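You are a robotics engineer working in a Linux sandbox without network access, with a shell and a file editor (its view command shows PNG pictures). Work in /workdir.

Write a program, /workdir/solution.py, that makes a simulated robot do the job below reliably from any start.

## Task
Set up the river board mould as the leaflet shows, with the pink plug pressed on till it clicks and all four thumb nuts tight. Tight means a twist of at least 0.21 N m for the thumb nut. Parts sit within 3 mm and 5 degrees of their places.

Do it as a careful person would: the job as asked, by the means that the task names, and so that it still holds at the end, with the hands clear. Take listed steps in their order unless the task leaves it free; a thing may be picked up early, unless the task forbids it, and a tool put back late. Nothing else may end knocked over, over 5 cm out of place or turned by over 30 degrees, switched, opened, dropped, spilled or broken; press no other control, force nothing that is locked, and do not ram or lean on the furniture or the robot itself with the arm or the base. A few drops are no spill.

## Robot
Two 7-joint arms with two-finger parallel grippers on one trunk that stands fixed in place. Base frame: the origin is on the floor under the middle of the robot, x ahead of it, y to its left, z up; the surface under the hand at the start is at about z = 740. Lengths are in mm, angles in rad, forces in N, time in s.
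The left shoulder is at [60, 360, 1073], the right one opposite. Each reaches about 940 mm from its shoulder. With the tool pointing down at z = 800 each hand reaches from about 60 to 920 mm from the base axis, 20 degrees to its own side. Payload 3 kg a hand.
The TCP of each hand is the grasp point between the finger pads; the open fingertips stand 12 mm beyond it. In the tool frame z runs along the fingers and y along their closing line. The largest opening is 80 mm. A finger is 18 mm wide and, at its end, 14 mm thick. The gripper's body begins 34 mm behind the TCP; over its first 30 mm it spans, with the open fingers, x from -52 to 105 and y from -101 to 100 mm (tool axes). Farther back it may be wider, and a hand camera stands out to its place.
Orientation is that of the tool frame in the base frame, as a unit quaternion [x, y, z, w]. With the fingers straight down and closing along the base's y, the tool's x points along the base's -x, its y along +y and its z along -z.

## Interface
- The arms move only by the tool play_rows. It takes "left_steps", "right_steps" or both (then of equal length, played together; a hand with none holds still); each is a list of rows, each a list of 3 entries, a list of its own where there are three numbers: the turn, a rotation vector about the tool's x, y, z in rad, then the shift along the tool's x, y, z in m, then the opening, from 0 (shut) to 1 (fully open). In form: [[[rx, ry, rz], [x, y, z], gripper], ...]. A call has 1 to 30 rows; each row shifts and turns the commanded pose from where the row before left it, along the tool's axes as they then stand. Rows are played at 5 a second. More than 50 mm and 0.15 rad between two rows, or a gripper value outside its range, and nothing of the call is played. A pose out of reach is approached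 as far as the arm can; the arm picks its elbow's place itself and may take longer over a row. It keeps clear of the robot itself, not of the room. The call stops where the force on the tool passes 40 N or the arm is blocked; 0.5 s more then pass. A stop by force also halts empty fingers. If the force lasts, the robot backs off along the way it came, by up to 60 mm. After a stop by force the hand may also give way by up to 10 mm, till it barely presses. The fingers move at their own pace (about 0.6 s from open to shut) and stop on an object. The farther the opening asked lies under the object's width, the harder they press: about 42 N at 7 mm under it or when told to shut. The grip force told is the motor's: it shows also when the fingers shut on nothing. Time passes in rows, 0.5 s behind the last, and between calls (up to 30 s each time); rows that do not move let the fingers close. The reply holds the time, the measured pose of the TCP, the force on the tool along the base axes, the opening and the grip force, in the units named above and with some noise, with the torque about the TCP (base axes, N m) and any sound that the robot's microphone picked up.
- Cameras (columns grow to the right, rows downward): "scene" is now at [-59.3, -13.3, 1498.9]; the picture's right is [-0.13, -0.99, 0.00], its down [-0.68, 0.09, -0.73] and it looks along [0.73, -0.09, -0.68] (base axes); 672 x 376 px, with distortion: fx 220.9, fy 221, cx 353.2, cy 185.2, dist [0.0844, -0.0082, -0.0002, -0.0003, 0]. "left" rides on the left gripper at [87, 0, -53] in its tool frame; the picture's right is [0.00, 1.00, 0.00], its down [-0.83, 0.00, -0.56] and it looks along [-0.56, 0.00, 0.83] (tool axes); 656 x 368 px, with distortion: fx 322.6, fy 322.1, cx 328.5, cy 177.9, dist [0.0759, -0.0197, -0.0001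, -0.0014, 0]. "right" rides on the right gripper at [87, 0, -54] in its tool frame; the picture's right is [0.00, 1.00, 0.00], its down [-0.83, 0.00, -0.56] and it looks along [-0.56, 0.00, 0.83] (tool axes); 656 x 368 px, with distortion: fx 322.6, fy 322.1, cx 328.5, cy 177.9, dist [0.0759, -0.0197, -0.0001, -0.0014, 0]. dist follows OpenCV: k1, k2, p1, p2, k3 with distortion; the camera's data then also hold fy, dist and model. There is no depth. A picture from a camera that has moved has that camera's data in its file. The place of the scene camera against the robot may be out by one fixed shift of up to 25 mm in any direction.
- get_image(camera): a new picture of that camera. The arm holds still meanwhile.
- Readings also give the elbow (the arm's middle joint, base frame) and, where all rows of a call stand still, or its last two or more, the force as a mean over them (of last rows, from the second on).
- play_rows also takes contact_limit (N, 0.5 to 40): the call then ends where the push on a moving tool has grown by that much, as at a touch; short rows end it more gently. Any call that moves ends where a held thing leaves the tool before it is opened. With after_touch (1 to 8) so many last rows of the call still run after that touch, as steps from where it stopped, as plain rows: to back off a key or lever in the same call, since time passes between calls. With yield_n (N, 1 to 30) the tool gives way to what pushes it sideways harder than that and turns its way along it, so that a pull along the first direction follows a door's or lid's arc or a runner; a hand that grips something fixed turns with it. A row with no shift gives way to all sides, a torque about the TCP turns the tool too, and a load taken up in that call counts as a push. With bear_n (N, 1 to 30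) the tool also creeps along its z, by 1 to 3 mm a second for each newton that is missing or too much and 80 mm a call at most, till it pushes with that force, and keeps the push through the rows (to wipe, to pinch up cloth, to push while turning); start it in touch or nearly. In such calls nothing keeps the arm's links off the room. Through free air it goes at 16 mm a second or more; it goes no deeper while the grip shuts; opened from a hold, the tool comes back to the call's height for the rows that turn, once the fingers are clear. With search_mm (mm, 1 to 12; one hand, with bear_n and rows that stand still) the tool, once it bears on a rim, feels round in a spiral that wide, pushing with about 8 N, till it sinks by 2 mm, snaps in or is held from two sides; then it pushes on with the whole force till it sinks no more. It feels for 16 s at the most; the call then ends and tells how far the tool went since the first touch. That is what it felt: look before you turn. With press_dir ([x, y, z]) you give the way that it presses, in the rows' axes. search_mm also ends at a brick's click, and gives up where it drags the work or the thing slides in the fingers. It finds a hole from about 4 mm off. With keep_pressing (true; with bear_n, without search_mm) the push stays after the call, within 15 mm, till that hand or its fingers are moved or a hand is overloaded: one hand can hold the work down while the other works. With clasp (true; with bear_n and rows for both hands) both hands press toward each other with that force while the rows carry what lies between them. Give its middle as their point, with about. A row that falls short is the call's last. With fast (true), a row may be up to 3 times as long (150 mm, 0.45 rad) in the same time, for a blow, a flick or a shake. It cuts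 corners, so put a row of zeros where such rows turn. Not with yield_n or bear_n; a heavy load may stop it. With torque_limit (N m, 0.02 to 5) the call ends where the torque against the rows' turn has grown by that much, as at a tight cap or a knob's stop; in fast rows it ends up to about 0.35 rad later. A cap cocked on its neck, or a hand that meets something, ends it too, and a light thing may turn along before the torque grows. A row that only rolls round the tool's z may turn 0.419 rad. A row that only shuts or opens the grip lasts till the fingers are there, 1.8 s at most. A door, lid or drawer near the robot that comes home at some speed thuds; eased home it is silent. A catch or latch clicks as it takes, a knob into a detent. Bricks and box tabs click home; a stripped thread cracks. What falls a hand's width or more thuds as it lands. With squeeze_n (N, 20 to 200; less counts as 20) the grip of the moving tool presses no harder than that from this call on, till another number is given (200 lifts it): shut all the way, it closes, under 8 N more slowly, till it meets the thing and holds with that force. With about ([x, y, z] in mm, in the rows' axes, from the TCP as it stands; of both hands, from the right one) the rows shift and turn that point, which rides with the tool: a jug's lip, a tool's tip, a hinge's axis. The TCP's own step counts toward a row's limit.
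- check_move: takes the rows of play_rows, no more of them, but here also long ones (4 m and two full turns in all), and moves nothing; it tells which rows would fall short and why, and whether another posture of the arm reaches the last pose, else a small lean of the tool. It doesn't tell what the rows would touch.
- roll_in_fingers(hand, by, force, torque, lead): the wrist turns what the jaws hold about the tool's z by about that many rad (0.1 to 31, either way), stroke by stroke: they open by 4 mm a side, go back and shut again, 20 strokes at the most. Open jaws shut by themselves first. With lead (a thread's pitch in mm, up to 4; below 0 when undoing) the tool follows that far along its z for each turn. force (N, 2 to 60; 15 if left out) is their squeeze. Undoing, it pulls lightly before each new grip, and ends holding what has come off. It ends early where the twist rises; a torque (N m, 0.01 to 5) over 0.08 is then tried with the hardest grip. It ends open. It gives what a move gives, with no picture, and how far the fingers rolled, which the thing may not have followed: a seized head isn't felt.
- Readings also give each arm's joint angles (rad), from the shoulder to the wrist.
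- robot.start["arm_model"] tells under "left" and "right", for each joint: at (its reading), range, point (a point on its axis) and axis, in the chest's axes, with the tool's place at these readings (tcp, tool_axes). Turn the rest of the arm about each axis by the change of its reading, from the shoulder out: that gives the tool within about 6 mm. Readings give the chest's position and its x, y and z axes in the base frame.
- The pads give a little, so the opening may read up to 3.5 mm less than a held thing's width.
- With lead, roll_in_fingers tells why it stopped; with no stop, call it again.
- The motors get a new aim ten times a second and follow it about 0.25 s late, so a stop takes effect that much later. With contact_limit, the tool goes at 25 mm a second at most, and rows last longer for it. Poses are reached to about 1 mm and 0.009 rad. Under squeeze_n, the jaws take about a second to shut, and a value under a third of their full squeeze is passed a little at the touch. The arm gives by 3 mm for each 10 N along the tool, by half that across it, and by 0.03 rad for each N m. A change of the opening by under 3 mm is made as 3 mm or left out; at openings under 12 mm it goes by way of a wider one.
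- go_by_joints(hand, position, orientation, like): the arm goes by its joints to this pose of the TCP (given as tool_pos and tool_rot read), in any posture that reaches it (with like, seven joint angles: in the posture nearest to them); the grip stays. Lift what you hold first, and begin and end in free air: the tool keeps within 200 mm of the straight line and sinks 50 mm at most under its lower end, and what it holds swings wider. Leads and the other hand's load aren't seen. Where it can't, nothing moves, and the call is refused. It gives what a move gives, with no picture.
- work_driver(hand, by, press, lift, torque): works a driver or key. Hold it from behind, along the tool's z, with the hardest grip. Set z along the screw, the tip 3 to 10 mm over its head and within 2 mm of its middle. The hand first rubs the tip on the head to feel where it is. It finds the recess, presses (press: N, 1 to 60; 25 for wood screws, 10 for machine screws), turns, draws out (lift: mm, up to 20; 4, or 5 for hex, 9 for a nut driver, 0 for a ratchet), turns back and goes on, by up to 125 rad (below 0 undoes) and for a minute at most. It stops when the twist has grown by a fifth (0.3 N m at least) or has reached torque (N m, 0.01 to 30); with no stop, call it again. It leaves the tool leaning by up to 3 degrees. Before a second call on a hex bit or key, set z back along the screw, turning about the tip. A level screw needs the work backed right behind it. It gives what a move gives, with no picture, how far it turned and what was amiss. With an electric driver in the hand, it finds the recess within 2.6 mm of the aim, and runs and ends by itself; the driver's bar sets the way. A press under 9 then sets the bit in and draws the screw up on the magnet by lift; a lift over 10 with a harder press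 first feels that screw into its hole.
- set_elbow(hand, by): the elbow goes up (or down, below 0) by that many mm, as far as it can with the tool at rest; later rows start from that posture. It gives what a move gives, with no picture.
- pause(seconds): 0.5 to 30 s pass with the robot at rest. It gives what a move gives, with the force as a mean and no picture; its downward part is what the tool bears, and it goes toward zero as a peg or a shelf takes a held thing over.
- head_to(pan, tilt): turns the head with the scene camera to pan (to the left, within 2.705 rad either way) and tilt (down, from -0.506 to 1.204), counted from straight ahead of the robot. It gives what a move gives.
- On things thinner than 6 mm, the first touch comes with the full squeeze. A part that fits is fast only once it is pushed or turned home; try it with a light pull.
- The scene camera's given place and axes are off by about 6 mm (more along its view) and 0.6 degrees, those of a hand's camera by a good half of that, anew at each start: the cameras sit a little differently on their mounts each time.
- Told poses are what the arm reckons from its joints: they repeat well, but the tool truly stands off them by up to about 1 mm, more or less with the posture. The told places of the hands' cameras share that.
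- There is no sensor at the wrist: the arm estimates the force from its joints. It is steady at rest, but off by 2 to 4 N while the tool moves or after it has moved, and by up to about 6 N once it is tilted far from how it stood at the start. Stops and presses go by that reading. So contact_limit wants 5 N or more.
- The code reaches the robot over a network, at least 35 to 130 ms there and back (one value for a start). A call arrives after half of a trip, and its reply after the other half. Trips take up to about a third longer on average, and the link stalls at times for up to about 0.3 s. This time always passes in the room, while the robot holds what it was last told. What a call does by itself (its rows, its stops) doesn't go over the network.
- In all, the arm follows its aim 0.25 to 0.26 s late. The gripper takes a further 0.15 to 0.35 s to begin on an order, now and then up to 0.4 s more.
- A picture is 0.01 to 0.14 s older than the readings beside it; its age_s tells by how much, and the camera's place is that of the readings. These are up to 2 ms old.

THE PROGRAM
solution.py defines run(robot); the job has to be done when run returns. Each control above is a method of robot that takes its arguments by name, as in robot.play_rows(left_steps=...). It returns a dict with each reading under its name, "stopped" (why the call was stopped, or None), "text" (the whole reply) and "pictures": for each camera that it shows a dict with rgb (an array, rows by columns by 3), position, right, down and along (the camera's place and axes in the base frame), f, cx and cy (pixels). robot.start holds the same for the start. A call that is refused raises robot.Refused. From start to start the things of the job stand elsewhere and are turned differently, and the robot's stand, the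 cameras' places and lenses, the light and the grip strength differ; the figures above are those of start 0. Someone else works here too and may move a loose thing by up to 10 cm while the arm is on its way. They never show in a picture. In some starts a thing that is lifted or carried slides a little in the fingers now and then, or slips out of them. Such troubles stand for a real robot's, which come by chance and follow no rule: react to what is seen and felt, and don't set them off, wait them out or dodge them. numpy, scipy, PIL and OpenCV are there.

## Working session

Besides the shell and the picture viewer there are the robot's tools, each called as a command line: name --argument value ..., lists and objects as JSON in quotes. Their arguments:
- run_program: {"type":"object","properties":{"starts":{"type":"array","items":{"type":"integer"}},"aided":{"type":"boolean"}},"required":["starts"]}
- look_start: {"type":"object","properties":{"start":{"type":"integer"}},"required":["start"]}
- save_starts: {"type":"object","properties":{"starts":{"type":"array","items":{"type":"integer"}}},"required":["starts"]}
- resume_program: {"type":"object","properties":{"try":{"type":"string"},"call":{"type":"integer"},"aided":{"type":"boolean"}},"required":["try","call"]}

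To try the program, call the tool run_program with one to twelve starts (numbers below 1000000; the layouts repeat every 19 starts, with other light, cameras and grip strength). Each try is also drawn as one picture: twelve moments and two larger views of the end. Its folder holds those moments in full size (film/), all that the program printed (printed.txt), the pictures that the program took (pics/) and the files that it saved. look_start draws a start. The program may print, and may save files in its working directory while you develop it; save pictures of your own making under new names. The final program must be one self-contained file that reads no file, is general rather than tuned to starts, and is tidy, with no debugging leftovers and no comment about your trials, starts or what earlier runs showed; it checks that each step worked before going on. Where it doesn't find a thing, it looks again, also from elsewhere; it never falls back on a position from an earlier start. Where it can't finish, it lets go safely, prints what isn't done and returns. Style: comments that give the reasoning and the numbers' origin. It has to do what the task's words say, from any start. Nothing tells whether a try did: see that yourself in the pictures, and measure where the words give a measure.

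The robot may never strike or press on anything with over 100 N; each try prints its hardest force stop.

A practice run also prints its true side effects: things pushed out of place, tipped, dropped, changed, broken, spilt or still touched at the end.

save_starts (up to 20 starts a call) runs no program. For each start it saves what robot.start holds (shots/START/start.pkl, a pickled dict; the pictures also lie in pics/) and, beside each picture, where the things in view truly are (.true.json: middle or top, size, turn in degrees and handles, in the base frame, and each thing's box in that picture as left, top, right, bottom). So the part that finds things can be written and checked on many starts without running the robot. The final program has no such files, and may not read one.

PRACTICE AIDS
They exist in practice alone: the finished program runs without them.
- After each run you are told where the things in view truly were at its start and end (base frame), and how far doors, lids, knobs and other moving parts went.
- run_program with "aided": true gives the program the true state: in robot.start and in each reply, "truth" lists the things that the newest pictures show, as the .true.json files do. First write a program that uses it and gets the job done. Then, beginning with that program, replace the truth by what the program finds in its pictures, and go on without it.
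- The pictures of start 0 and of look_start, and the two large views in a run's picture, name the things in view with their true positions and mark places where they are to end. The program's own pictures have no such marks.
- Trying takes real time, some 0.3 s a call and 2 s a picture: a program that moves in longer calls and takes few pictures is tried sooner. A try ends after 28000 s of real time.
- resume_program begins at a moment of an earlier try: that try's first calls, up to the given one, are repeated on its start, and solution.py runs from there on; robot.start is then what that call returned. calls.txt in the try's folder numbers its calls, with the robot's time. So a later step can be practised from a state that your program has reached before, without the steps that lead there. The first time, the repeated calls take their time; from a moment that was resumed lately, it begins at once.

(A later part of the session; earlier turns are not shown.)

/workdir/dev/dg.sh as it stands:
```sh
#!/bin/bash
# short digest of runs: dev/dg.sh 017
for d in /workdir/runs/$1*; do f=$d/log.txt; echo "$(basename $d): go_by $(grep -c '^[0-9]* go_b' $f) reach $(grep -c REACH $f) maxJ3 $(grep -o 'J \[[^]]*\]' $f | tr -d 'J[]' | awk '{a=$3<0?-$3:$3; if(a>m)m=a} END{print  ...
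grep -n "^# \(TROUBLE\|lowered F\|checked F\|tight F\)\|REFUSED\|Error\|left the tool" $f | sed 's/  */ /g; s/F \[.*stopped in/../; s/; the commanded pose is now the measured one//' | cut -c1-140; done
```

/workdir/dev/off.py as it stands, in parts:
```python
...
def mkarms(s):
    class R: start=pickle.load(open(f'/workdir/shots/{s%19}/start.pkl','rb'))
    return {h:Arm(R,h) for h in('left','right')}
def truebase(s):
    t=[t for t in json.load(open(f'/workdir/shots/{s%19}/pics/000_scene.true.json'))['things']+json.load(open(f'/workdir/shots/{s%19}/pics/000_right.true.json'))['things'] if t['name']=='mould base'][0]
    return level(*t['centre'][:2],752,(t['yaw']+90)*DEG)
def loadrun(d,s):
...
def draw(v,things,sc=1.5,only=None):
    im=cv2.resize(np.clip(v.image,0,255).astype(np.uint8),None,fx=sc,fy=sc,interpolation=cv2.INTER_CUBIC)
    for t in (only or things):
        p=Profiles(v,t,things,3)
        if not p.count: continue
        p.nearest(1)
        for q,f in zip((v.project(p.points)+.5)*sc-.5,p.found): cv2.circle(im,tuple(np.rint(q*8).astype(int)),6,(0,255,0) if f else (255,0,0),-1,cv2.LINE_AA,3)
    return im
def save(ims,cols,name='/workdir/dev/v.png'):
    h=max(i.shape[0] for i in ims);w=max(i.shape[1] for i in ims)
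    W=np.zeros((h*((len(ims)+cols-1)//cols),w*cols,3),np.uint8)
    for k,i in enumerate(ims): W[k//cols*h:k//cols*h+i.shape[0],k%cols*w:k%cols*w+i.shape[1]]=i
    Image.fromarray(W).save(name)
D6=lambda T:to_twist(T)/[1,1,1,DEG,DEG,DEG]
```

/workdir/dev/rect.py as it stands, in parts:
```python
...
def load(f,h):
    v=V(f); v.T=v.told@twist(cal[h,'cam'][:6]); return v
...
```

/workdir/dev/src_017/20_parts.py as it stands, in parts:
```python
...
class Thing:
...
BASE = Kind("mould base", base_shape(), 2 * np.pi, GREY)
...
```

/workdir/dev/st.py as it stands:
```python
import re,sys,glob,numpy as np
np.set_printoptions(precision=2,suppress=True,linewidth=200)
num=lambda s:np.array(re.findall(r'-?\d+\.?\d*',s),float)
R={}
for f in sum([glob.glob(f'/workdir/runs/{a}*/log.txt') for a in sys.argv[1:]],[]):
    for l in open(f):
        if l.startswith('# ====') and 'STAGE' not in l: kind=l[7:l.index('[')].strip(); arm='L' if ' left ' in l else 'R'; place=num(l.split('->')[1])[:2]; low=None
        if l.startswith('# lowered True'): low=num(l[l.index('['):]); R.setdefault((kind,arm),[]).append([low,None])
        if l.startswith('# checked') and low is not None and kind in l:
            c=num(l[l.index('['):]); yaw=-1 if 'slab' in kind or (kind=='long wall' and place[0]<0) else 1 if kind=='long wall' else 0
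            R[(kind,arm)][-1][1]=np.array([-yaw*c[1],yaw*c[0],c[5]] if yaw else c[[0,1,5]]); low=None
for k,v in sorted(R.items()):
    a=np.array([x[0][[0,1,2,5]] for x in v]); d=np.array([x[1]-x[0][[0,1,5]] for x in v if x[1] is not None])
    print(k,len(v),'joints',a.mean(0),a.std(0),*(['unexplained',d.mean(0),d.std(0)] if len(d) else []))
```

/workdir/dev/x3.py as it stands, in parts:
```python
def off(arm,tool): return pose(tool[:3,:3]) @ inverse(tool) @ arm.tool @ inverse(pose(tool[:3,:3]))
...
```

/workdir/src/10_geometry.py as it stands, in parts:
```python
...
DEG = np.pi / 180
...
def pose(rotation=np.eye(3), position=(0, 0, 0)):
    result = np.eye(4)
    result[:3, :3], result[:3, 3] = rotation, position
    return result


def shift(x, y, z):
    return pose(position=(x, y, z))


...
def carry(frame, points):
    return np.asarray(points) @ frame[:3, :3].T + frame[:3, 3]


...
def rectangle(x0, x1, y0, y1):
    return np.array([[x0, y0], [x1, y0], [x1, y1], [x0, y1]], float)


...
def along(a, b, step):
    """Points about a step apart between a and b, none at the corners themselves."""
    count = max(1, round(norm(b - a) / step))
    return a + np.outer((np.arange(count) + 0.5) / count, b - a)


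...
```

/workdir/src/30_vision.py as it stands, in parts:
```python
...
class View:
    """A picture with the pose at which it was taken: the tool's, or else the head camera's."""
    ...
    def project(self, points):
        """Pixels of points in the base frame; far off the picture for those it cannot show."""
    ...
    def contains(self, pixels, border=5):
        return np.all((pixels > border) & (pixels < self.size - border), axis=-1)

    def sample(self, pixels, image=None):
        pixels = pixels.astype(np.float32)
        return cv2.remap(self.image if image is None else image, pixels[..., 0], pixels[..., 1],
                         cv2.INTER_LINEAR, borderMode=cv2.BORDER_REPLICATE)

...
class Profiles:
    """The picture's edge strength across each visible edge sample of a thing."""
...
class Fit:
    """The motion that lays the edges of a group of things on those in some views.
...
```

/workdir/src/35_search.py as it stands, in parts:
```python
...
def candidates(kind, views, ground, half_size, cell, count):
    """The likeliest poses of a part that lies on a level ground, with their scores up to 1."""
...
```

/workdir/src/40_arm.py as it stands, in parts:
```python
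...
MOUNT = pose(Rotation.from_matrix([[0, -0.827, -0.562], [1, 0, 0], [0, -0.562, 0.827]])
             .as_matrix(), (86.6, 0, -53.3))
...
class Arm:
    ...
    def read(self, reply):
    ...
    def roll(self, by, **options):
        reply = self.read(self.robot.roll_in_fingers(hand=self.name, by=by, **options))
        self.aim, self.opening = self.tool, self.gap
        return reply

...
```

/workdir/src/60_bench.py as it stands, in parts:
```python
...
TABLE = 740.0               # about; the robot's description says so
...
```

```bash
cd /workdir; cat src/70_job*
```

```text
# ---------------------------------------------------------------- the job

PITCH = 1.0                 # of the studs' M6 thread
TIGHT = 0.3                 # N m: the 0.21 asked, and a margin for the arm's rough sense of twist


class Job(Bench):
    def __init__(self, robot):
        super().__init__(robot)
        self.undone = []
        self.doubtful = False               # whether things have to be looked for anew

    def raised(self, tool):
        return shift(0, 0, max(self.mat + CARRY - tool[2, 3], 0)) @ tool

    def rise(self, arm, slowly):
        """Goes straight up to the carrying height, the first so many mm gently."""
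        clear = shift(0, 0, slowly) @ arm.aim
        top = self.raised(clear)
        stopped = arm.play(arm.line(arm.aim, clear, 8) + arm.line(clear, top, 20) + [top] * SETTLE_ROWS)
        if stopped:
            raise Trouble(f"the {arm.name} hand could not rise: {stopped}")

    # -- taking

    def take(self, move):
        """Grips a loose thing, after a look from high up and one from close by, and lifts it."""
        arm, thing, name = move.arm, move.thing, move.thing.kind.name
        self.make_way(arm)
        arm.opening = move.hold.width + TAKING
        for near in (False, True):
            tool = thing.pose @ move.grasp
            arm.move(shift(0, 0, 28) @ tool if near else self.raised(tool))
            fit = Fit([thing], [arm.look()], self.around(), lying(thing.kind, 1.5 if near else 4, 1))
            if not plain(fit, thing.kind):
                raise Trouble(f"the {name} is not where it was")
            thing.pose = move.origin = fit.pose
        tool = thing.pose @ move.grasp
        if arm.glide(tool, step=4, contact_limit=10):
            if arm.tool[2, 3] > tool[2, 3] + 1.5:
                raise Trouble(f"the fingers met something beside the {name}")
            arm.aim = shift(0, 0, 0.5) @ arm.tool
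        arm.grip(0)
        if not -4.5 < arm.gap - move.hold.width < 2:
            raise Trouble(f"the fingers missed the {name}")
        # The pads centre and square it; only its place between them is as it was seen.
        miss = to_twist(inverse(arm.tool) @ tool)
        move.held = from_twist(miss * [1, 0, 1, 0, 1, 0]) @ inverse(move.grasp)
        arm.load = move
        self.rise(arm, 40)
        self.see_in_hand(move, arm.look())

    def see_in_hand(self, move, view):
        """Corrects where the thing sits in the fingers.

        It may have slid or swivelled between the pads. One picture tells depth poorly, so that is
        believed only where it explains clearly more of the edges than a thing that sits still.
        """
        arm, kind = move.arm, move.thing.kind
        model = Thing(SQUEEZED_PLUG if kind is PLUG else kind, arm.tool @ move.held)
        units = np.array([1, 1, 1, DEG, DEG, DEG if kind.period else 1e-6])
        still, slid = (Fit([model], [view], [], units * spread, arm.tool)
                       for spread in ([0.2, 0.3, 0.2, 0.3, 0.15, 0.4], [3, 0.6, 2, 0.5, 3, 2]))
        fit = slid if slid.support > still.support + (0.12 if kind.period else 0.3) else still
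        move.thing.pose, move.held = fit.pose, inverse(arm.tool) @ fit.pose

    # -- placing

    def find_mould(self, views, near):
        """Moves the mould to where some views show it, judged near one pose on it."""
        near = shift(*near[:3, 3])
        fit = Fit(self.mould, views, self.around(), [1.5, 1.5, 0.5, 0.03 * DEG, 0.03 * DEG, 0.4 * DEG], near)
        if fit.support < (0.55 if len(views) == 1 else 0.35):
            raise Trouble("the mould is not where it was")
        self.move_mould(near @ level(*fit.twist[:2], 0, fit.twist[5]) @ inverse(near))
        return fit

    def sight(self, move, tool):
        """A pose near the tool's from which the held thing hides least of the base."""
        def doubt(offset):
            trial = copy.copy(move.arm.view)
            trial.tool = self.raised(tool @ shift(*offset, 0))
            hiding = self.around(move.thing) + [Thing(move.thing.kind, trial.tool @ move.held)]
            if move.arm.strain(trial.tool) >= 1:
                return np.inf
            rate = Profiles(trial, self.mould[0], hiding, 1).twist_rate(tool @ move.held)
            weights = np.array([1, 1, 0, 0, 0, norm(move.thing.kind.size[:2]) ** 2 / 4])
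            prior = np.diag(np.array([2, 2, 0.5, 1e-3, 1e-3, 0.01]) ** -2)
            return weights @ np.diag(inverse(rate.T @ rate + prior))

        offsets = itertools.product((0, 35), (-50, 0, 50))
        return self.raised(tool @ shift(*min(offsets, key=doubt), 0))

    def in_grooves(self, goal, fit):
        """An end wall's goal, moved to where the long walls' grooves are; these walls have play."""
        ends = [min(carry(where, [[x, 7, 0] for x in (GROOVE, -GROOVE)]),
                    key=lambda end: norm(end - goal[:3, 3]))
                for thing, where in zip(self.mould, fit.poses) if thing.kind is LONG_WALL]
        x, y, _ = ends[1] - ends[0]
        return (shift(*np.mean(ends, axis=0)[:2] - goal[:2, 3], 0) @ goal
                @ turn(0, 0, wrap(np.arctan2(y, x) - yaw_of(goal), np.pi)))

    def aim_at(self, move, rise):
        """Brings the held thing just over its seat; returns the tool pose that puts it there.

        The last look shows both in one picture, so that the arm's own errors drop out.
        """
        arm, seat, views = move.arm, move.seat, []
        for near in (False, True):
            tool = self.frame @ seat @ inverse(move.held)
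            if near:
                arm.move(self.raised(tool), shift(0, 0, rise + 9) @ tool)
            else:
                arm.move(self.raised(arm.aim), self.sight(move, tool))
            views.append(arm.look())
            self.see_in_hand(move, views[-1])
            fit = self.find_mould(views, self.frame @ seat)
        goal = self.frame @ seat
        return (self.in_grooves(goal, fit) if move.thing.kind is END_WALL else goal) @ inverse(move.held)

    def lower(self, arm, tool, rise, ledges, enough, beyond):
        """Lowers the hand to a pose and a little beyond, and tells whether it came low enough.

        It wiggles over each ledge, and wherever else the part catches. A part that stops just
        short is pressed: it may touch with one end, and then rights itself in the fingers.
        """
        def height():
            return arm.tool[2, 3] - tool[2, 3]

        arm.move(shift(0, 0, rise + 3.5) @ tool, exact=True)
        while True:
            stop = max([ledge + 1 for ledge in ledges if ledge < height()], default=-beyond)
            arm.glide(shift(0, 0, stop) @ tool, step=1.5, settle=1, contact_limit=8)
            before = height()
            if before > enough:
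                arm.wiggle(4)
            if height() <= enough or height() > before - 2.3:
                break
        if enough < height() < 6:
            arm.glide(shift(0, 0, -5) @ tool, step=1, contact_limit=14)
        return height() <= enough

    def leave(self, move):
        move.arm.load = None
        move.arm.grip(max(move.hold.width + LEAVING, move.arm.gap))
        self.rise(move.arm, 16)

    def set_down(self, move, goal):
        """Sets the held thing down on the bench."""
        tool = goal @ inverse(move.held)
        move.arm.move(self.raised(move.arm.aim), self.raised(tool), shift(0, 0, 12) @ tool)
        move.arm.glide(shift(0, 0, -1.5) @ tool, step=2, contact_limit=8)
        move.thing.pose = goal
        self.leave(move)

    def press_plug(self, arm, tool):
        """The arm gives by 3 mm for each 10 N, so 30 N want 9 mm beyond the seat, and some to spare."""
        for limit in (28, 36):
            if not arm.snapped:
                arm.glide(shift(0, 0, -4.5 - 0.3 * limit) @ tool, step=1, contact_limit=limit)
        if not arm.snapped:
            raise Trouble("the plug did not click")

    def tighten(self, move):
        """Runs a nut that rests on its thread down and tightens it; tells whether it is tight.

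        The hand first lets go and centres on the stud, or it would swing the mould about. A twist
        that rises before the nut can be down is a bad start: it is turned back and started again.
        """
        arm = move.arm
        arm.load = None
        tool = self.frame @ move.seat @ move.grasp
        left = arm.tool[2, 3] - (self.frame @ move.seat @ inverse(move.held))[2, 3]
        arm.grip(move.hold.width + LEAVING)
        arm.move(shift(0, 0, left) @ tool, exact=True)
        for _ in range(8):
            reply = arm.roll(31, lead=PITCH, torque=TIGHT)
            if "hold nothing" in (reply["stopped"] or ""):
                raise Trouble("the thumb nut is not on its stud")
            left -= PITCH * reply["fingers rolled"] / (2 * np.pi)
            tight = "rose to the torque" in (reply["stopped"] or "")
            if tight and left < 2.5:
                return True
            if tight:
                left += PITCH * abs(arm.roll(-7, lead=-PITCH)["fingers rolled"]) / (2 * np.pi)
            if left < -5:
                break
        return False

    def overlook(self, arm, yaw=0.0):
        view = arm.look_at(carry(self.frame, [0, 0, SLAB_TOP]), 250, yaw, 10 * DEG)
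        self.find_mould([view], self.frame)
        return view

    def lies_at(self, thing, place, view):
        """Measures where a thing has come to lie, and tells whether that is near enough to its place.

        What sits on studs or in grooves only has to be there. The others may be off by so much
        along and, at their ends, across: a slab has to leave room for the walls, and a block keep
        half of its 3 mm for the bar, which shifts it a little.
        """
        kind = thing.kind
        limits = {WALNUT: (1.7, 1.2), MAPLE: (1.7, 1.2), BLOCK: (1.5, 1.5)}.get(kind)
        spread = lying(kind, 2.5, 1.5, 0.3) if limits else lying(kind, 0.6, 0.4, 0.3)
        fit = Fit([Thing(kind, self.frame @ place)], [view], self.around(thing), spread)
        thing.pose = fit.pose
        x, y, _, _, _, yaw = abs(fit.twist)
        return plain(fit, kind) and (not limits or all(np.less((x, y + yaw * kind.size[0] / 2), limits)))

    def fit_part(self, move, step, place):
        arm, thing, kind = move.arm, move.thing, step.kind
        move.seat = inverse(self.frame) @ move.goal
        rise, *ledges = np.array([step.entry, *step.ledges]) - move.seat[2, 3]
        self.take(move)
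        arm.snapped = False
        for _ in range(3):
            tool = self.aim_at(move, rise)
            # A nut stops on its thread and the plug at its catch. A part should just touch its
            # seat: let go in the air it hops aside, and pressed it is dragged as the arm gives.
            enough = {NUT: rise - 3.5, PLUG: 4}.get(kind, 2.5)
            if self.lower(arm, tool, rise, ledges, enough, 0 if move.hold.drop else 1.6):
                break
        else:
            raise Trouble(f"the {kind.name} would not go in")
        if kind.period:
            arm.centre(self.frame @ move.seat @ inverse(move.held))
        if kind is PLUG:
            self.press_plug(arm, tool)
        if kind is NUT and not self.tighten(move):
            self.undone.append("a thumb nut is not tight")
        self.leave(move)
        thing.pose = self.frame @ place
        # The round parts were felt to go onto their pin or stud, and cannot lie elsewhere.
        if kind.period and not self.lies_at(thing, place, self.overlook(arm)):
            raise Trouble(f"the {kind.name} lies off its place")
        self.loose.remove(thing)
        self.mould.append(thing)

    # -- choosing

    def plan(self, thing, goal, last=True):
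        """A nut is turned about the tool's axis, so the hand that puts it on has to be upright."""
        if any(other.distance(thing.shape, goal) < -0.5 for other in self.loose if other is not thing):
            return None
        return best_move(self.arms, thing, goal, self.around(thing), self.mat, last and thing.kind is NUT)

    def choose(self, kind, places):
        """The easiest move of the best pairing of parts with places; None where it needs two moves."""
        parts = [thing for thing in self.loose if thing.kind is kind]
        if not parts:
            raise Trouble(f"no {kind.name} is to be seen")
        moves = [[self.plan(thing, self.frame @ place) for place in places] for thing in parts]
        costs = np.array([[move.cost if move else 10 for move in row] for row in moves])
        i, j = min(zip(*linear_sum_assignment(costs)), key=lambda pair: costs[pair])
        return parts[i], j, moves[i][j]

    def bring_nearer(self, thing, goal):
        """Moves a thing to a free spot beside the mould, from which a hand can take it to its goal."""
        options = []
        for x, y, yaw in itertools.product(range(-50, 131, 30), range(-260, 261, 40), (0, np.pi)):
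            spot = Thing(thing.kind, self.frame @ level(x, y, 0, yaw))
            if (yaw < thing.kind.period or not yaw) and all(
                    other.distance(spot.shape, spot.pose) > 10 for other in self.around(thing)):
                onward = best_move(self.arms, spot, goal, self.around(thing), self.mat, thing.kind is NUT)
                there = onward and self.plan(thing, spot.pose, last=False)
                if there:
                    options.append((there.cost + onward.cost, there))
        if not options:
            raise Trouble(f"no hand can bring the {thing.kind.name} to its place")
        move = min(options, key=lambda option: option[0])[1]
        self.take(move)
        self.set_down(move, move.goal)
        thing.pose = shift(0, 0, -move.hold.drop) @ thing.pose

    # -- the whole

    def let_go(self):
        """Puts back what a hand holds, and brings the hands up."""
        for arm in self.arms:
            move, arm.load, arm.aim = arm.load, None, arm.tool
            if move and arm.opening == 0 and arm.gap > move.hold.width - 4.5:
                self.rise(arm, 16)
                self.set_down(move, move.origin)
            elif arm.tool[2, 3] < self.mat + CARRY - 5:
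                self.rise(arm, 16)

    def persist(self, action):
        """Does one step of the job; after a trouble it lets go, looks again and tries anew."""
        for tries_left in reversed(range(7)):
            try:
                if self.doubtful:
                    self.let_go()
                    self.survey_again()
                    self.doubtful = False
                return action()
            except Trouble as trouble:
                if not tries_left:
                    raise
                print(f"Trying again: {trouble}.")
                self.doubtful = True

    def fit_next(self, step, places):
        thing, number, move = self.choose(step.kind, places)
        if move is None:
            self.bring_nearer(thing, self.frame @ places[number])
        else:
            self.fit_part(move, step, places[number])
            del places[number]

    def inspect(self):
        """A last look at the whole, from two sides."""
        arm = self.arms[int(self.frame[1, 3] > 0)]
        self.make_way(arm)
        views = [self.overlook(arm, yaw * DEG) for yaw in (-60, 60)]
        for thing in self.mould[1:]:
            fit = Fit([thing], views, self.around(), lying(thing.kind, 0.8, 0.4, 0.3))
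            if thing.kind not in (BLOCK, WASHER) and not plain(fit, thing.kind):    # those are hidden
                self.undone.append(f"the {thing.kind.name} is no longer in its place")

    def work(self):
        self.survey()
        self.doubtful = any(map(self.missing, NEEDED))
        for step in STEPS:
            places = list(step.places)
            while places:
                self.persist(lambda: self.fit_next(step, places))
        self.persist(self.inspect)


def run(robot):
    job = Job(robot)
    try:
        job.work()
    except (Trouble, robot.Refused) as trouble:
        job.undone.append(str(trouble))
        job.let_go()
    job.make_way()
    print("Not done: " + "; ".join(job.undone) if job.undone else "The mould is set up.")
```

```bash
cd /workdir; dev/dg.sh 018; python3 dev/st.py 018; ls runs | tail -12; cat runs/018_start31/log.txt | cut -c1-200 | head -40; ls runs/018_start31/pics
```

```text
018_start25: go_by 6 reach 0 maxJ3 0.8 tight 4 0 thuds
018_start26: go_by 10 reach 0 maxJ3 0.7 tight 4 0 thuds
102:# checked False walnut slab [ 2.16 -0.13 0.19 0.01 0. 0.63] sup 1.00
103:# TROUBLE fit_part the walnut slab lies off its place
018_start27: go_by 4 reach 0 maxJ3 0.7 tight 4 0 thuds
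105:# checked False walnut slab [ 1.67 -0.74 0.04 -0.01 0. 0.75] sup 1.00
106:# TROUBLE fit_part the walnut slab lies off its place
204:# checked False maple slab [-0.12 1.16 0.15 0.01 -0. -0.09] sup 1.00
205:# TROUBLE fit_part the maple slab lies off its place
904:# TROUBLE take the thumb nut is not where it was
018_start28: go_by 9 reach 0 maxJ3 0.8 tight 4 1 thuds
768:449 play {left: 17} t 1301.6 [700.1 59.8 878.8] .. row 11 (left hand): the held thing left the tool heard: thud
769:# TROUBLE set_down the part slipped out of the left hand
018_start29: go_by 15 reach 0 maxJ3 0.7 tight 4 0 thuds
103:# checked False walnut slab [ 1.02 1.49 0.19 -0. 0. -0.31] sup 1.00
104:# TROUBLE fit_part the walnut slab lies off its place
018_start30: go_by 17 reach 0 maxJ3 0.8 tight 4 0 thuds
018_start31: go_by 0 reach 0 maxJ3 0.2 tight 0 0 thuds
19:# TROUBLE survey the mould base is not to be seen
58:IndexError: list index out of range
018_start32: go_by 5 reach 0 maxJ3 0.8 tight 0 0 thuds
73:# TROUBLE take the walnut slab is not where it was
91:# TROUBLE bring_nearer no hand can bring the walnut slab to its place
109:# TROUBLE bring_nearer no hand can bring the walnut slab to its place
128:# TROUBLE bring_nearer no hand can bring the walnut slab to its place
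148:# TROUBLE bring_nearer no hand can bring the walnut slab to its place
167:# TROUBLE bring_nearer no hand can bring the walnut slab to its place
185:# TROUBLE bring_nearer no hand can bring the walnut slab to its place
('clamp bar', 'L') 6 joints [ 0.14  0.29  0.44 -0.04] [0.42 0.18 0.76 0.15] unexplained [0.02 0.17 0.02] [0.31 0.14 0.17]
('clamp bar', 'R') 6 joints [ 0.22 -0.16  0.53  0.08] [0.38 0.48 0.16 0.23] unexplained [-0.59  0.38 -0.11] [0.52 0.63 0.14]
('end wall', 'L') 6 joints [-0.09  0.06  0.56 -0.03] [0.78 0.23 0.33 0.2 ] unexplained [0.21 0.09 0.14] [0.74 0.15 0.18]
('end wall', 'R') 6 joints [ 0.6  -0.04  0.51  0.02] [0.21 0.27 0.39 0.2 ] unexplained [-0.35 -0.19  0.11] [0.1  0.25 0.14]
('long wall', 'L') 5 joints [-0.01 -0.37  0.82  0.01] [0.26 0.21 0.06 0.23] unexplained [ 0.4   0.19 -0.05] [0.42 0.15 0.24]
('long wall', 'R') 7 joints [ 0.22  0.23  0.76 -0.02] [0.3  0.57 0.23 0.19] unexplained [-0.21 -0.21 -0.08] [0.45 0.74 0.27]
('maple slab', 'R') 7 joints [0.3  0.06 0.5  0.01] [0.42 0.42 0.2  0.13] unexplained [ 0.12 -0.21  0.05] [0.56 0.31 0.09]
('plug', 'R') 7 joints [0.41 0.17 1.33 0.03] [0.31 0.27 0.18 0.13]
('press block', 'L') 5 joints [ 0.74 -0.11  0.35  0.02] [0.29 0.19 0.11 0.16] unexplained [-0.49  0.2  -0.01] [0.54 0.21 0.09]
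('press block', 'R') 7 joints [0.18 0.07 0.35 0.05] [0.35 0.29 0.28 0.12] unexplained [ 0.04 -0.09 -0.04] [0.25 0.32 0.24]
('thumb nut', 'L') 6 joints [ 0.19  0.07  6.47 -0.02] [0.27 0.44 0.27 0.17]
('thumb nut', 'R') 18 joints [ 0.49  0.06  6.42 -0.04] [0.4  0.33 0.45 0.22]
('walnut slab', 'L') 6 joints [ 0.4  -0.26  0.97  0.03] [0.46 0.2  0.18 0.25] unexplained [-0.04 -1.1   0.14] [0.91 0.44 0.3 ]
('walnut slab', 'R') 3 joints [0.64 0.31 0.87 0.09] [0.38 0.31 0.28 0.15] unexplained [-0.29  0.77  0.02] [0.75 0.34 0.13]
('washer', 'L') 12 joints [ 0.12  0.02  0.09 -0.07] [0.25 0.32 0.57 0.17]
('washer', 'R') 12 joints [ 0.06  0.09  0.14 -0.1 ] [0.27 0.25 0.32 0.19]
017_start21
017_start22
017_start23
017_start24
018_start25
018_start26
018_start27
018_start28
018_start29
018_start30
018_start31
018_start32
1 play {left: 8} t 3.3 [ 439.3  450.4 1033.5] F [ 1.6  0.1 -0.3] J [-0.1 -0.4 -0.2]  gap 80.0 0.1  
2 play {right: 4} t 4.7 [ 631.4 -103.4 1067.2] F [ 1.3 -0.2  2.5] J [0.3 0.3 0.1]  gap 80.0 0.0  
3 image right
4 play {right: 12} t 13.9 [ 439.8 -449.6 1032.8] F [-0.1  0.7 -0.5] J [-0.  -0.4 -0.2]  gap 80.0 0.1  
5 head {pan: 0.0, tilt: 0.75} t 15.0 [ 440.  -449.5 1032.7] F [ 0.   0.7 -0.6] J [-0.  -0.4 -0.2]  gap 80.0 0.1  
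6 image scene
7 play {right: 12} t 19.8 [ 632.  -103.3 1066.6] F [ 0.8 -0.3  0.6] J [0.3 0.3 0.1]  gap 80.0 0.1  
8 image right
9 play {right: 12} t 30.7 [ 439.8 -449.8 1033. ] F [0.6 1.2 1.6] J [-0.1 -0.4 -0.2]  gap 80.0 0.0  
10 head {pan: -0.6, tilt: 0.75} t 32.2 [ 439.8 -449.7 1033. ] F [0.5 1.2 1.6] J [-0.1 -0.4 -0.2]  gap 80.0 0.2  
11 image scene
12 play {right: 13} t 36.8 [ 636.1  -99.5 1066.9] F [-0.4 -2.3  1.7] J [0.3 0.4 0.2]  gap 80.0 0.0  
13 image right
14 play {right: 13} t 48.7 [ 439.8 -449.  1032.3] F [1.5 0.3 1.1] J [-0.  -0.4 -0.2]  gap 80.0 0.0  
15 head {pan: 0.6, tilt: 0.75} t 50.6 [ 439.9 -448.9 1032.4] F [1.5 0.4 1.1] J [-0.  -0.4 -0.2]  gap 80.0 0.0  
16 image scene
17 play {right: 12} t 55.0 [ 623.9 -107.6 1066.8] F [ 0.  -1.3  1.5] J [0.3 0.3 0.1]  gap 80.0 0.1  
18 image right
# TROUBLE survey the mould base is not to be seen
Traceback (most recent call last):
  File "solution.py", line 1466, in run
    job.work()
    ~~~~~~~~^^
  File "solution.py", line 1454, in work
    self.survey()
    ~~~~~~~~~~~^^
  File "solution.py", line 1523, in g
    try: r=f(s,*a,**k)
           ~^^^^^^^^^^
  File "solution.py", line 1063, in survey
    views = [self.find_base()]
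             ~~~~~~~~~~~~~~^^
  File "solution.py", line 1059, in find_base
    raise Trouble("the mould base is not to be seen")
<run_path>.Trouble: the mould base is not to be seen

During handling of the above exception, another exception occurred:

Traceback (most recent call last):
  File "solution.py", line 1551, in run
000_left.json
000_left.png
000_right.json
000_right.png
000_scene.json
000_scene.png
003_right.json
003_right.png
007_scene.json
007_scene.png
009_right.json
009_right.png
013_scene.json
013_scene.png
015_right.json
015_right.png
019_scene.json
019_scene.png
021_right.json
021_right.png
```

```bash
cd /workdir; cat > dev/b1.py <<'E'
exec(open('/workdir/dev/off.py').read())
arms,views=loadrun('/workdir/runs/018_start31',31)
B=truebase(31); print(D6(B))
for v in views:
    print([(z,round(float(s),2),D6(f)[[0,1,5]].round().tolist()) for z in range(-24,41,8) for s,f in candidates(BASE,[v],shift(*B[:2,3],TABLE+z),(90,90),3,1)])
    f=Fit([Thing(BASE,B)],[v],[],[5,5,4,1e-3,1e-3,DEG]); print(f.support,f.twist)
save([draw(v,[Thing(BASE,B)],1.0) for v in views[:2]],2)
E
python3 dev/b1.py
```

```text
[ 706. -121.  752.    0.    0.    3.]
[(-24, 0.33, [712.0, -109.0, -176.0]), (-16, 0.34, [769.0, -46.0, 94.0]), (-8, 0.33, [763.0, -49.0, -86.0]), (0, 0.33, [718.0, -115.0, 4.0]), (8, 0.42, [709.0, -121.0, -176.0]), (16, 0.54, [706.0, -121.0, -176.0]), (24, 0.54, [703.0, -121.0, -176.0]), (32, 0.46, [700.0, -124.0, -176.0]), (40, 0.44, [691.0, -115.0, -176.0])]
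0.9354069317025031 [-0.57 -0.4   7.01 -0.    0.    0.01]
[(-24, 0.39, [712.0, -109.0, -176.0]), (-16, 0.39, [712.0, -112.0, -176.0]), (-8, 0.39, [721.0, -112.0, -176.0]), (0, 0.39, [718.0, -115.0, -176.0]), (8, 0.47, [709.0, -121.0, -176.0]), (16, 0.6, [706.0, -121.0, -176.0]), (24, 0.59, [703.0, -121.0, -176.0]), (32, 0.49, [700.0, -124.0, -176.0]), (40, 0.47, [694.0, -130.0, -176.0])]
0.9336100469468634 [-0.42 -0.41  7.1  -0.    0.    0.01]
[(-24, 0.34, [712.0, -109.0, -176.0]), (-16, 0.34, [769.0, -46.0, 94.0]), (-8, 0.33, [721.0, -112.0, -176.0]), (0, 0.34, [718.0, -115.0, -176.0]), (8, 0.42, [709.0, -118.0, -176.0]), (16, 0.54, [706.0, -121.0, -176.0]), (24, 0.54, [703.0, -121.0, -176.0]), (32, 0.47, [700.0, -124.0, -176.0]), (40, 0.44, [694.0, -130.0, -176.0])]
0.9364637469929052 [-0.45 -0.53  7.25 -0.    0.    0.01]
[(-24, 0.32, [715.0, -109.0, -176.0]), (-16, 0.33, [769.0, -43.0, -84.0]), (-8, 0.32, [763.0, -46.0, 94.0]), (0, 0.32, [718.0, -115.0, -176.0]), (8, 0.39, [709.0, -118.0, -176.0]), (16, 0.52, [706.0, -121.0, -176.0]), (24, 0.53, [703.0, -121.0, -176.0]), (32, 0.46, [700.0, -124.0, -176.0]), (40, 0.44, [691.0, -115.0, -176.0])]
0.8490641812009999 [-0.69 -0.8   7.4  -0.   -0.    0.01]
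```

View /workdir/dev/v.png

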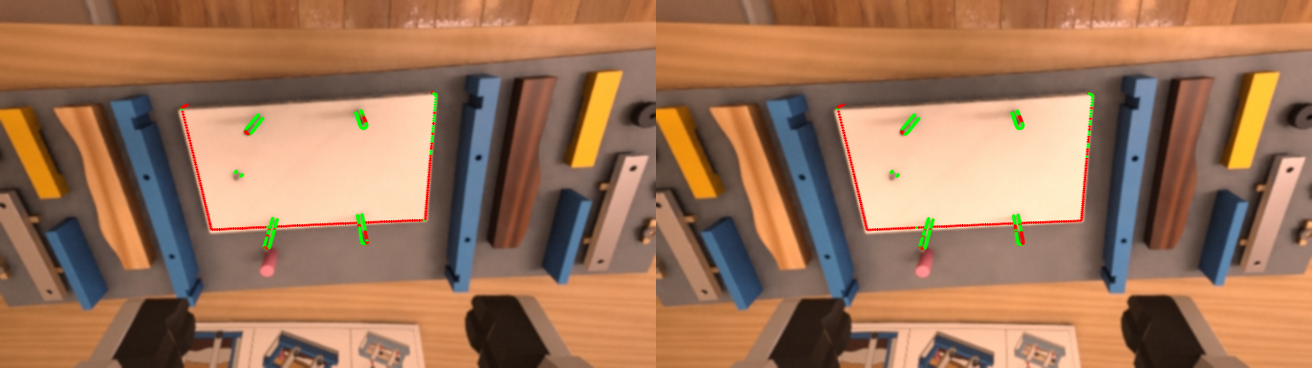

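```bash
cd /workdir; ls shots | wc -l; cat > dev/b2.py <<'E'
exec(open('/workdir/dev/off.py').read())
import os
def col(v,pts):
    px=v.project(pts); px=px[v.contains(px)]
    if len(px)<5: return np.full(3,np.nan)
    return np.median(v.sample(px[None])[0],axis=0)
def hue(c): l=np.log(c+5); return np.array([l[0]-l[1],l[2]-l[1]])
for d in sorted(glob.glob('/workdir/runs/01[578]_*')):
    s=int(d.split('start')[1]); B=truebase(s)
    arms=mkarms(s); out=[]
    for h in('right','left'):
        fs=[f for f in sorted(glob.glob(d+f'/pics/*_{h}.json')) if '/000_' not in f][:6]
        cs=[];ms=[]
        for f in fs:
            p=json.load(open(f)); p['rgb']=np.array(Image.open(f[:-4]+'png').convert('RGB'))
            a=arms[h]; a.tool=pose(Rotation.from_matrix(np.array([p['right'],p['down'],p['along']]).T).as_matrix(),p['position'])@inverse(MOUNT)
            v=View(a,p)
            g=np.array([[x,y,20] for x in range(-60,61,10) for y in range(-120,121,10)])
            m=np.array([[x,y,0] for x in range(100,150,5) for y in range(-40,141,10)])
            cs.append(col(v,carry(B,g))); ms.append(col(v,carry(B,m)))
        if cs:
            c=np.nanmedian(cs,axis=0); m=np.nanmedian(ms,axis=0)
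            out.append(f"{h[0]} base {c.round().astype(int)} {hue(c)} sd {np.nanstd([hue(x) for x in cs],axis=0).max():.2f} mat {m.round().astype(int)} {hue(m)}")
    print(s,' | '.join(out))
E
python3 dev/b2.py 2>&1 | grep -v Warn
```

```text
19
19 r base [194 186 174] [ 0.05 -0.06] sd 0.00 mat [101 100  98] [ 0.01 -0.02] | l base [227 215 199] [ 0.05 -0.07] sd 0.01 mat [122 122 121] [-0.   -0.01]
21 r base [254 251 239] [ 0.01 -0.05] sd 0.03 mat [133 137 138] [-0.03  0.  ] | l base [242 236 223] [ 0.02 -0.05] sd 0.00 mat [129 132 132] [-0.02 -0.  ]
34 r base [215 211 206] [ 0.02 -0.02] sd 0.01 mat [107 111 115] [-0.04  0.03] | l base [244 236 224] [ 0.03 -0.05] sd 0.01 mat [134 137 139] [-0.02  0.02]
21 r base [254 251 239] [ 0.01 -0.05] sd 0.03 mat [133 138 138] [-0.03  0.  ] | l base [239 233 220] [ 0.02 -0.06] sd 0.00 mat [129 132 132] [-0.02 -0.  ]
22 r base [198 222 231] [-0.11  0.04] sd 0.01 mat [103 121 134] [-0.16  0.09] | l base [210 215 215] [-0.02 -0.  ] sd 0.00 mat [109 117 124] [-0.07  0.05]
23 r base [218 230 231] [-0.05  0.  ] sd 0.02 mat [120 133 140] [-0.1   0.05] | l base [192 186 176] [ 0.03 -0.06] sd 0.01 mat [102 106 107] [-0.03  0.01]
24 r base [227 237 243] [-0.04  0.03] sd 0.01 mat [118 130 140] [-0.09  0.08] | l base [224 222 220] [ 0.01 -0.01] sd 0.00 mat [116 122 128] [-0.05  0.05]
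25 r base [221 222 221] [-0.   -0.01] sd 0.00 mat [111 117 124] [-0.06  0.06] | l base [191 187 176] [ 0.02 -0.06] sd 0.01 mat [ 97 101 103] [-0.04  0.01]
26 r base [214 220 220] [-0.02 -0.  ] sd 0.01 mat [113 121 128] [-0.07  0.06] | l base [234 227 217] [ 0.03 -0.05] sd 0.00 mat [129 130 131] [-0.01  0.01]
27 r base [246 242 227] [ 0.01 -0.06] sd 0.02 mat [129 133 131] [-0.03 -0.02] | l base [242 233 218] [ 0.03 -0.07] sd 0.02 mat [131 134 132] [-0.02 -0.01]
28 r base [224 222 217] [ 0.01 -0.02] sd 0.02 mat [113 117 121] [-0.03  0.03] | l base [212 212 207] [-0.   -0.03] sd 0.01 mat [115 120 123] [-0.04  0.02]
29 r base [233 228 222] [ 0.02 -0.02] sd 0.01 mat [121 124 129] [-0.03  0.03] | l base [191 180 173] [ 0.06 -0.04] sd 0.00 mat [92 93 97] [-0.01  0.04]
30 r base [240 235 224] [ 0.02 -0.05] sd 0.01 mat [122 125 126] [-0.02  0.01] | l base [193 193 187] [-0.   -0.03] sd 0.01 mat [ 97 104 107] [-0.06  0.03]
31 r base [255 208 175] [ 0.2  -0.17] sd 0.03 mat [145 116 103] [ 0.21 -0.12]
32 r base [236 243 241] [-0.03 -0.01] sd 0.01 mat [128 139 144] [-0.08  0.04] | l base [213 209 198] [ 0.02 -0.05] sd 0.00 mat [112 115 115] [-0.03 -0.  ]
```

save_starts --starts '[1000,1001,1002,1003,1004,1005,1006,1007,1008,1009,1010,1011,1012,1013,1014,1015,1016,1017,1018,1019]'

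```text
shots/1000: start.pkl, pics/000_scene.true.json, pics/000_right.true.json, pics/000_left.true.json
shots/1001: start.pkl, pics/000_scene.true.json, pics/000_right.true.json, pics/000_left.true.json
shots/1002: start.pkl, pics/000_scene.true.json, pics/000_right.true.json, pics/000_left.true.json
shots/1003: start.pkl, pics/000_scene.true.json, pics/000_right.true.json, pics/000_left.true.json
shots/1004: start.pkl, pics/000_scene.true.json, pics/000_right.true.json, pics/000_left.true.json
shots/1005: start.pkl, pics/000_scene.true.json, pics/000_right.true.json, pics/000_left.true.json
shots/1006: start.pkl, pics/000_scene.true.json, pics/000_right.true.json, pics/000_left.true.json
shots/1007: start.pkl, pics/000_scene.true.json, pics/000_right.true.json, pics/000_left.true.json
shots/1008: start.pkl, pics/000_scene.true.json, pics/000_right.true.json, pics/000_left.true.json
shots/1009: start.pkl, pics/000_scene.true.json, pics/000_right.true.json, pics/000_left.true.json
shots/1010: start.pkl, pics/000_scene.true.json, pics/000_right.true.json, pics/000_left.true.json
shots/1011: start.pkl, pics/000_scene.true.json, pics/000_right.true.json, pics/000_left.true.json
shots/1012: start.pkl, pics/000_scene.true.json, pics/000_right.true.json, pics/000_left.true.json
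shots/1013: start.pkl, pics/000_scene.true.json, pics/000_right.true.json, pics/000_left.true.json
shots/1014: start.pkl, pics/000_scene.true.json, pics/000_right.true.json, pics/000_left.true.json
shots/1015: start.pkl, pics/000_scene.true.json, pics/000_right.true.json, pics/000_left.true.json
shots/1016: start.pkl, pics/000_scene.true.json, pics/000_right.true.json, pics/000_left.true.json
shots/1017: start.pkl, pics/000_scene.true.json, pics/000_right.true.json, pics/000_left.true.json
shots/1018: start.pkl, pics/000_scene.true.json, pics/000_right.true.json, pics/000_left.true.json
shots/1019: start.pkl, pics/000_scene.true.json, pics/000_right.true.json, pics/000_left.true.json
```

save_starts --starts '[1020,1021,1022,1023,1024,1025,1026,1027,1028,1029,1030,1031,1032,1033,1034,1035,1036,1037,1038,1039]'

```text
shots/1020: start.pkl, pics/000_scene.true.json, pics/000_right.true.json, pics/000_left.true.json
shots/1021: start.pkl, pics/000_scene.true.json, pics/000_right.true.json, pics/000_left.true.json
shots/1022: start.pkl, pics/000_scene.true.json, pics/000_right.true.json, pics/000_left.true.json
shots/1023: start.pkl, pics/000_scene.true.json, pics/000_right.true.json, pics/000_left.true.json
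shots/1024: start.pkl, pics/000_scene.true.json, pics/000_right.true.json, pics/000_left.true.json
shots/1025: start.pkl, pics/000_scene.true.json, pics/000_right.true.json, pics/000_left.true.json
shots/1026: start.pkl, pics/000_scene.true.json, pics/000_right.true.json, pics/000_left.true.json
shots/1027: start.pkl, pics/000_scene.true.json, pics/000_right.true.json, pics/000_left.true.json
shots/1028: start.pkl, pics/000_scene.true.json, pics/000_right.true.json, pics/000_left.true.json
shots/1029: start.pkl, pics/000_scene.true.json, pics/000_right.true.json, pics/000_left.true.json
shots/1030: start.pkl, pics/000_scene.true.json, pics/000_right.true.json, pics/000_left.true.json
shots/1031: start.pkl, pics/000_scene.true.json, pics/000_right.true.json, pics/000_left.true.json
shots/1032: start.pkl, pics/000_scene.true.json, pics/000_right.true.json, pics/000_left.true.json
shots/1033: start.pkl, pics/000_scene.true.json, pics/000_right.true.json, pics/000_left.true.json
shots/1034: start.pkl, pics/000_scene.true.json, pics/000_right.true.json, pics/000_left.true.json
shots/1035: start.pkl, pics/000_scene.true.json, pics/000_right.true.json, pics/000_left.true.json
shots/1036: start.pkl, pics/000_scene.true.json, pics/000_right.true.json, pics/000_left.true.json
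shots/1037: start.pkl, pics/000_scene.true.json, pics/000_right.true.json, pics/000_left.true.json
shots/1038: start.pkl, pics/000_scene.true.json, pics/000_right.true.json, pics/000_left.true.json
shots/1039: start.pkl, pics/000_scene.true.json, pics/000_right.true.json, pics/000_left.true.json
```

```bash
cd /workdir; cat > dev/b3.py <<'E'
exec(open('/workdir/dev/off.py').read())
ims=[]
for s in list(range(1000,1040)):
    ims.append(cv2.resize(np.array(Image.open(f'/workdir/shots/{s}/pics/000_right.png').convert('RGB')),None,fx=.4,fy=.4,interpolation=cv2.INTER_AREA))
save(ims,6)
E
python3 dev/b3.py
```

```text
(no output)
```

View /workdir/dev/v.png

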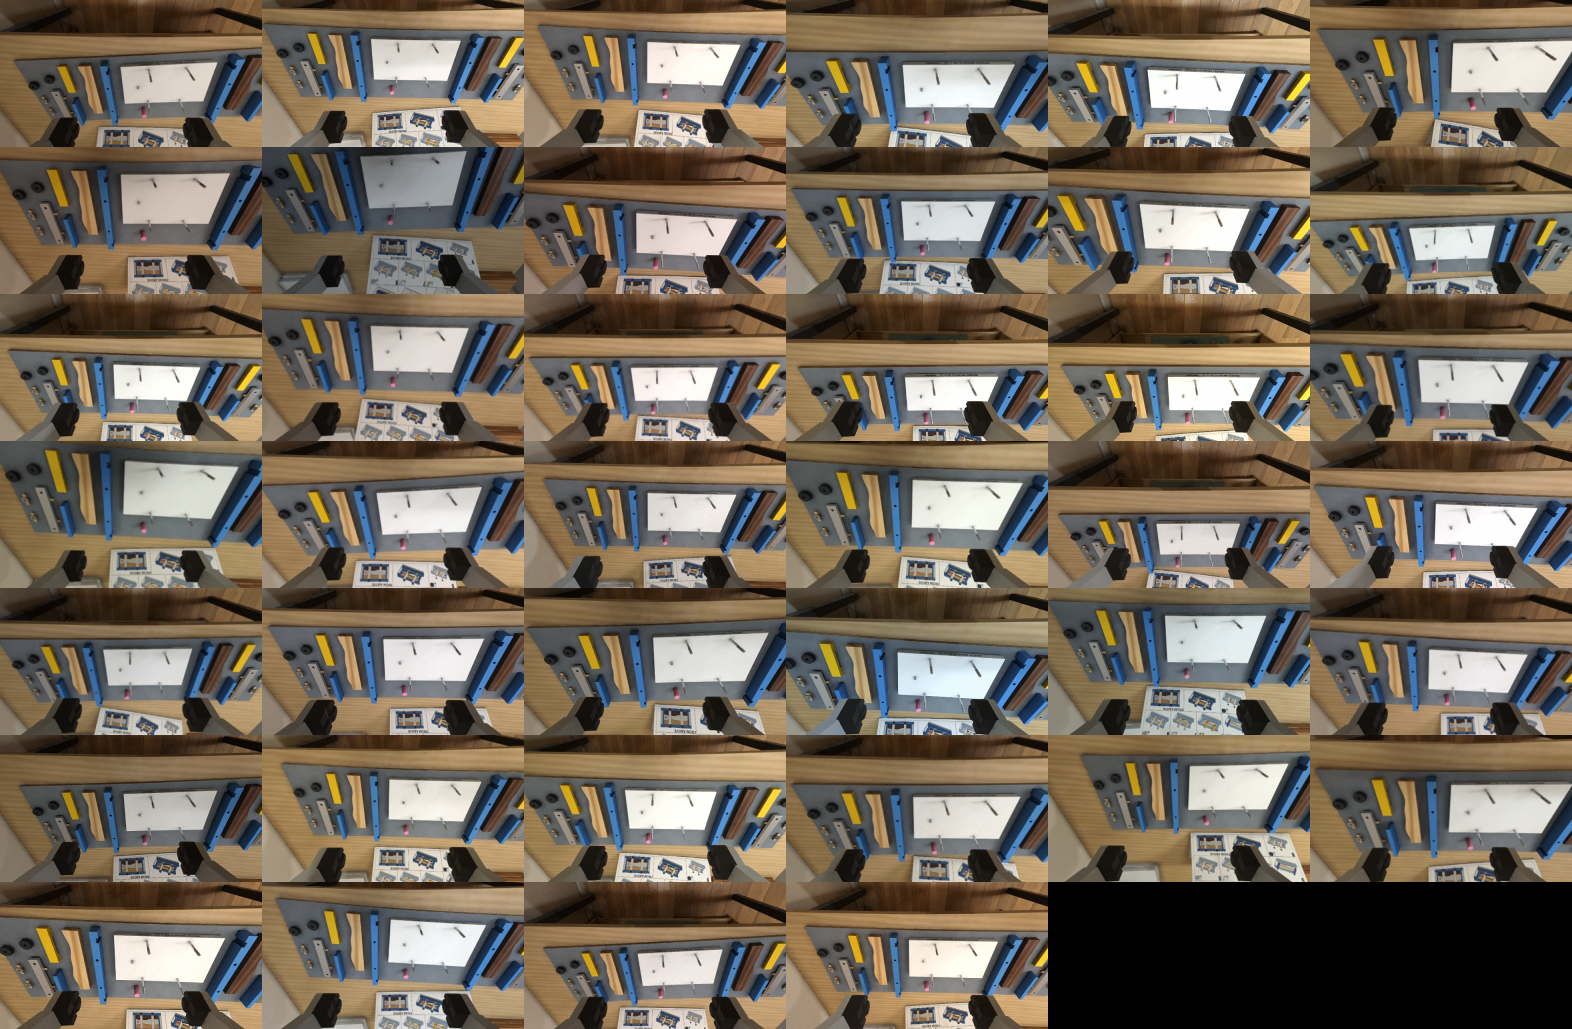

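```bash
cd /workdir; cat > dev/b4.py <<'E'
exec(open('/workdir/dev/off.py').read())
def hue(c): l=np.log(c+5); return np.array([l[0]-l[1],l[2]-l[1]])
def ring(B):
    r=rectangle(-95,95,-158,158); return carry(B,np.c_[np.vstack([along(a,b,5) for a,b in zip(r,np.roll(r,-1,0))]),np.zeros(202)])
rows=[]
for s in list(range(19))+list(range(1000,1040)):
    class R: start=pickle.load(open(f'/workdir/shots/{s}/start.pkl','rb'))
    B=truebase(s)
    for h in('right','left'):
        a=Arm(R,h); v=View(a,R.start['pictures'][h])
        px=v.project(ring(B)); px=px[v.contains(px)]
        if len(px)<40: continue
        c=np.median(v.sample(px[None])[0],axis=0)
        g=np.array([[x,y,0] for x in range(100,140,2) for y in range(-20,141,2)]); px=v.project(carry(B,g)); px=px[v.contains(px)]
        st=norm(v.sample(px[None]+[.5,0])-v.sample(px[None]-[.5,0]),axis=2)[0] if len(px) else [0]
        # sharpness: width of the base's side edge
        p=Profiles(v,Thing(BASE,Fit([Thing(BASE,B)],[v],[],[5,5,4,1e-3,1e-3,DEG]).pose),[],6)
        w=np.median(p.strength.sum(1)*.5/(p.strength.max(1)+1e-3)) if p.count else 0
        rows.append((s,h[0],c.mean(),*hue(c),np.median(st),w))
A=np.array([r[2:] for r in rows]); print(len(A)); print(np.percentile(A,[0,2,10,50,90,98,100],axis=0))
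for k in range(5):
    o=np.argsort(A[:,k]); print([(rows[i][0],rows[i][1],round(float(A[i,k]),2)) for i in list(o[:3])+list(o[-3:])])
arms,views=loadrun('/workdir/runs/018_start30',30); B=truebase(30)
for v in views[:16]:
    px=v.project(ring(B)); px=px[v.contains(px)]
    if len(px)>40: print(v.arm.name,len(px),np.median(v.sample(px[None])[0],axis=0))
E
python3 dev/b4.py 2>&1 | grep -v Warn
```

```text
118
[[ 56.57  -0.59  -0.02   0.48   2.98]
 [ 75.48  -0.55  -0.01   0.52   3.15]
 [ 86.53  -0.33   0.01   0.6    3.27]
 [105.66  -0.07   0.07   0.91   3.63]
 [144.15  -0.02   0.35   1.38   4.07]
 [169.25   0.01   0.38   1.61   4.26]
 [175.19   0.04   0.43   1.91   4.65]]
[(1007, 'r', 56.57), (1039, 'l', 69.02), (1006, 'r', 74.15), (1012, 'l', 171.9), (1026, 'l', 172.87), (1005, 'l', 175.19)]
[(1039, 'l', -0.59), (1, 'l', -0.57), (1022, 'l', -0.55), (1008, 'r', 0.01), (1039, 'r', 0.01), (1006, 'r', 0.04)]
[(1031, 'r', -0.02), (1016, 'r', -0.02), (1000, 'r', -0.01), (1, 'l', 0.39), (4, 'l', 0.39), (1039, 'l', 0.43)]
[(1030, 'l', 0.48), (1031, 'l', 0.51), (1019, 'r', 0.52), (18, 'l', 1.63), (14, 'l', 1.76), (1011, 'l', 1.91)]
[(1030, 'r', 2.98), (1036, 'r', 3.12), (0, 'r', 3.14), (1033, 'l', 4.27), (1035, 'l', 4.28), (18, 'l', 4.65)]
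right 202 [86.26 88.96 90.03]
right 100 [104.37 134.15 184.62]
right 79 [31.78 49.73 66.  ]
right 173 [106.57 110.16 111.85]
right 202 [120.56 123.66 124.42]
right 128 [120.58 121.   116.54]
left 70 [77.04 82.05 84.25]
left 82 [57.51 89.46 92.38]
left 175 [91.88 96.45 99.28]
left 202 [ 85.06  99.17 101.11]
left 123 [ 98.68 106.17 111.2 ]
right 44 [114.62 115.96 116.46]
right 44 [139.93 137.96 131.58]
right 44 [115.11 114.85 115.98]
right 155 [214.17 210.38 199.32]
right 96 [190.85 185.96 176.7 ]
```

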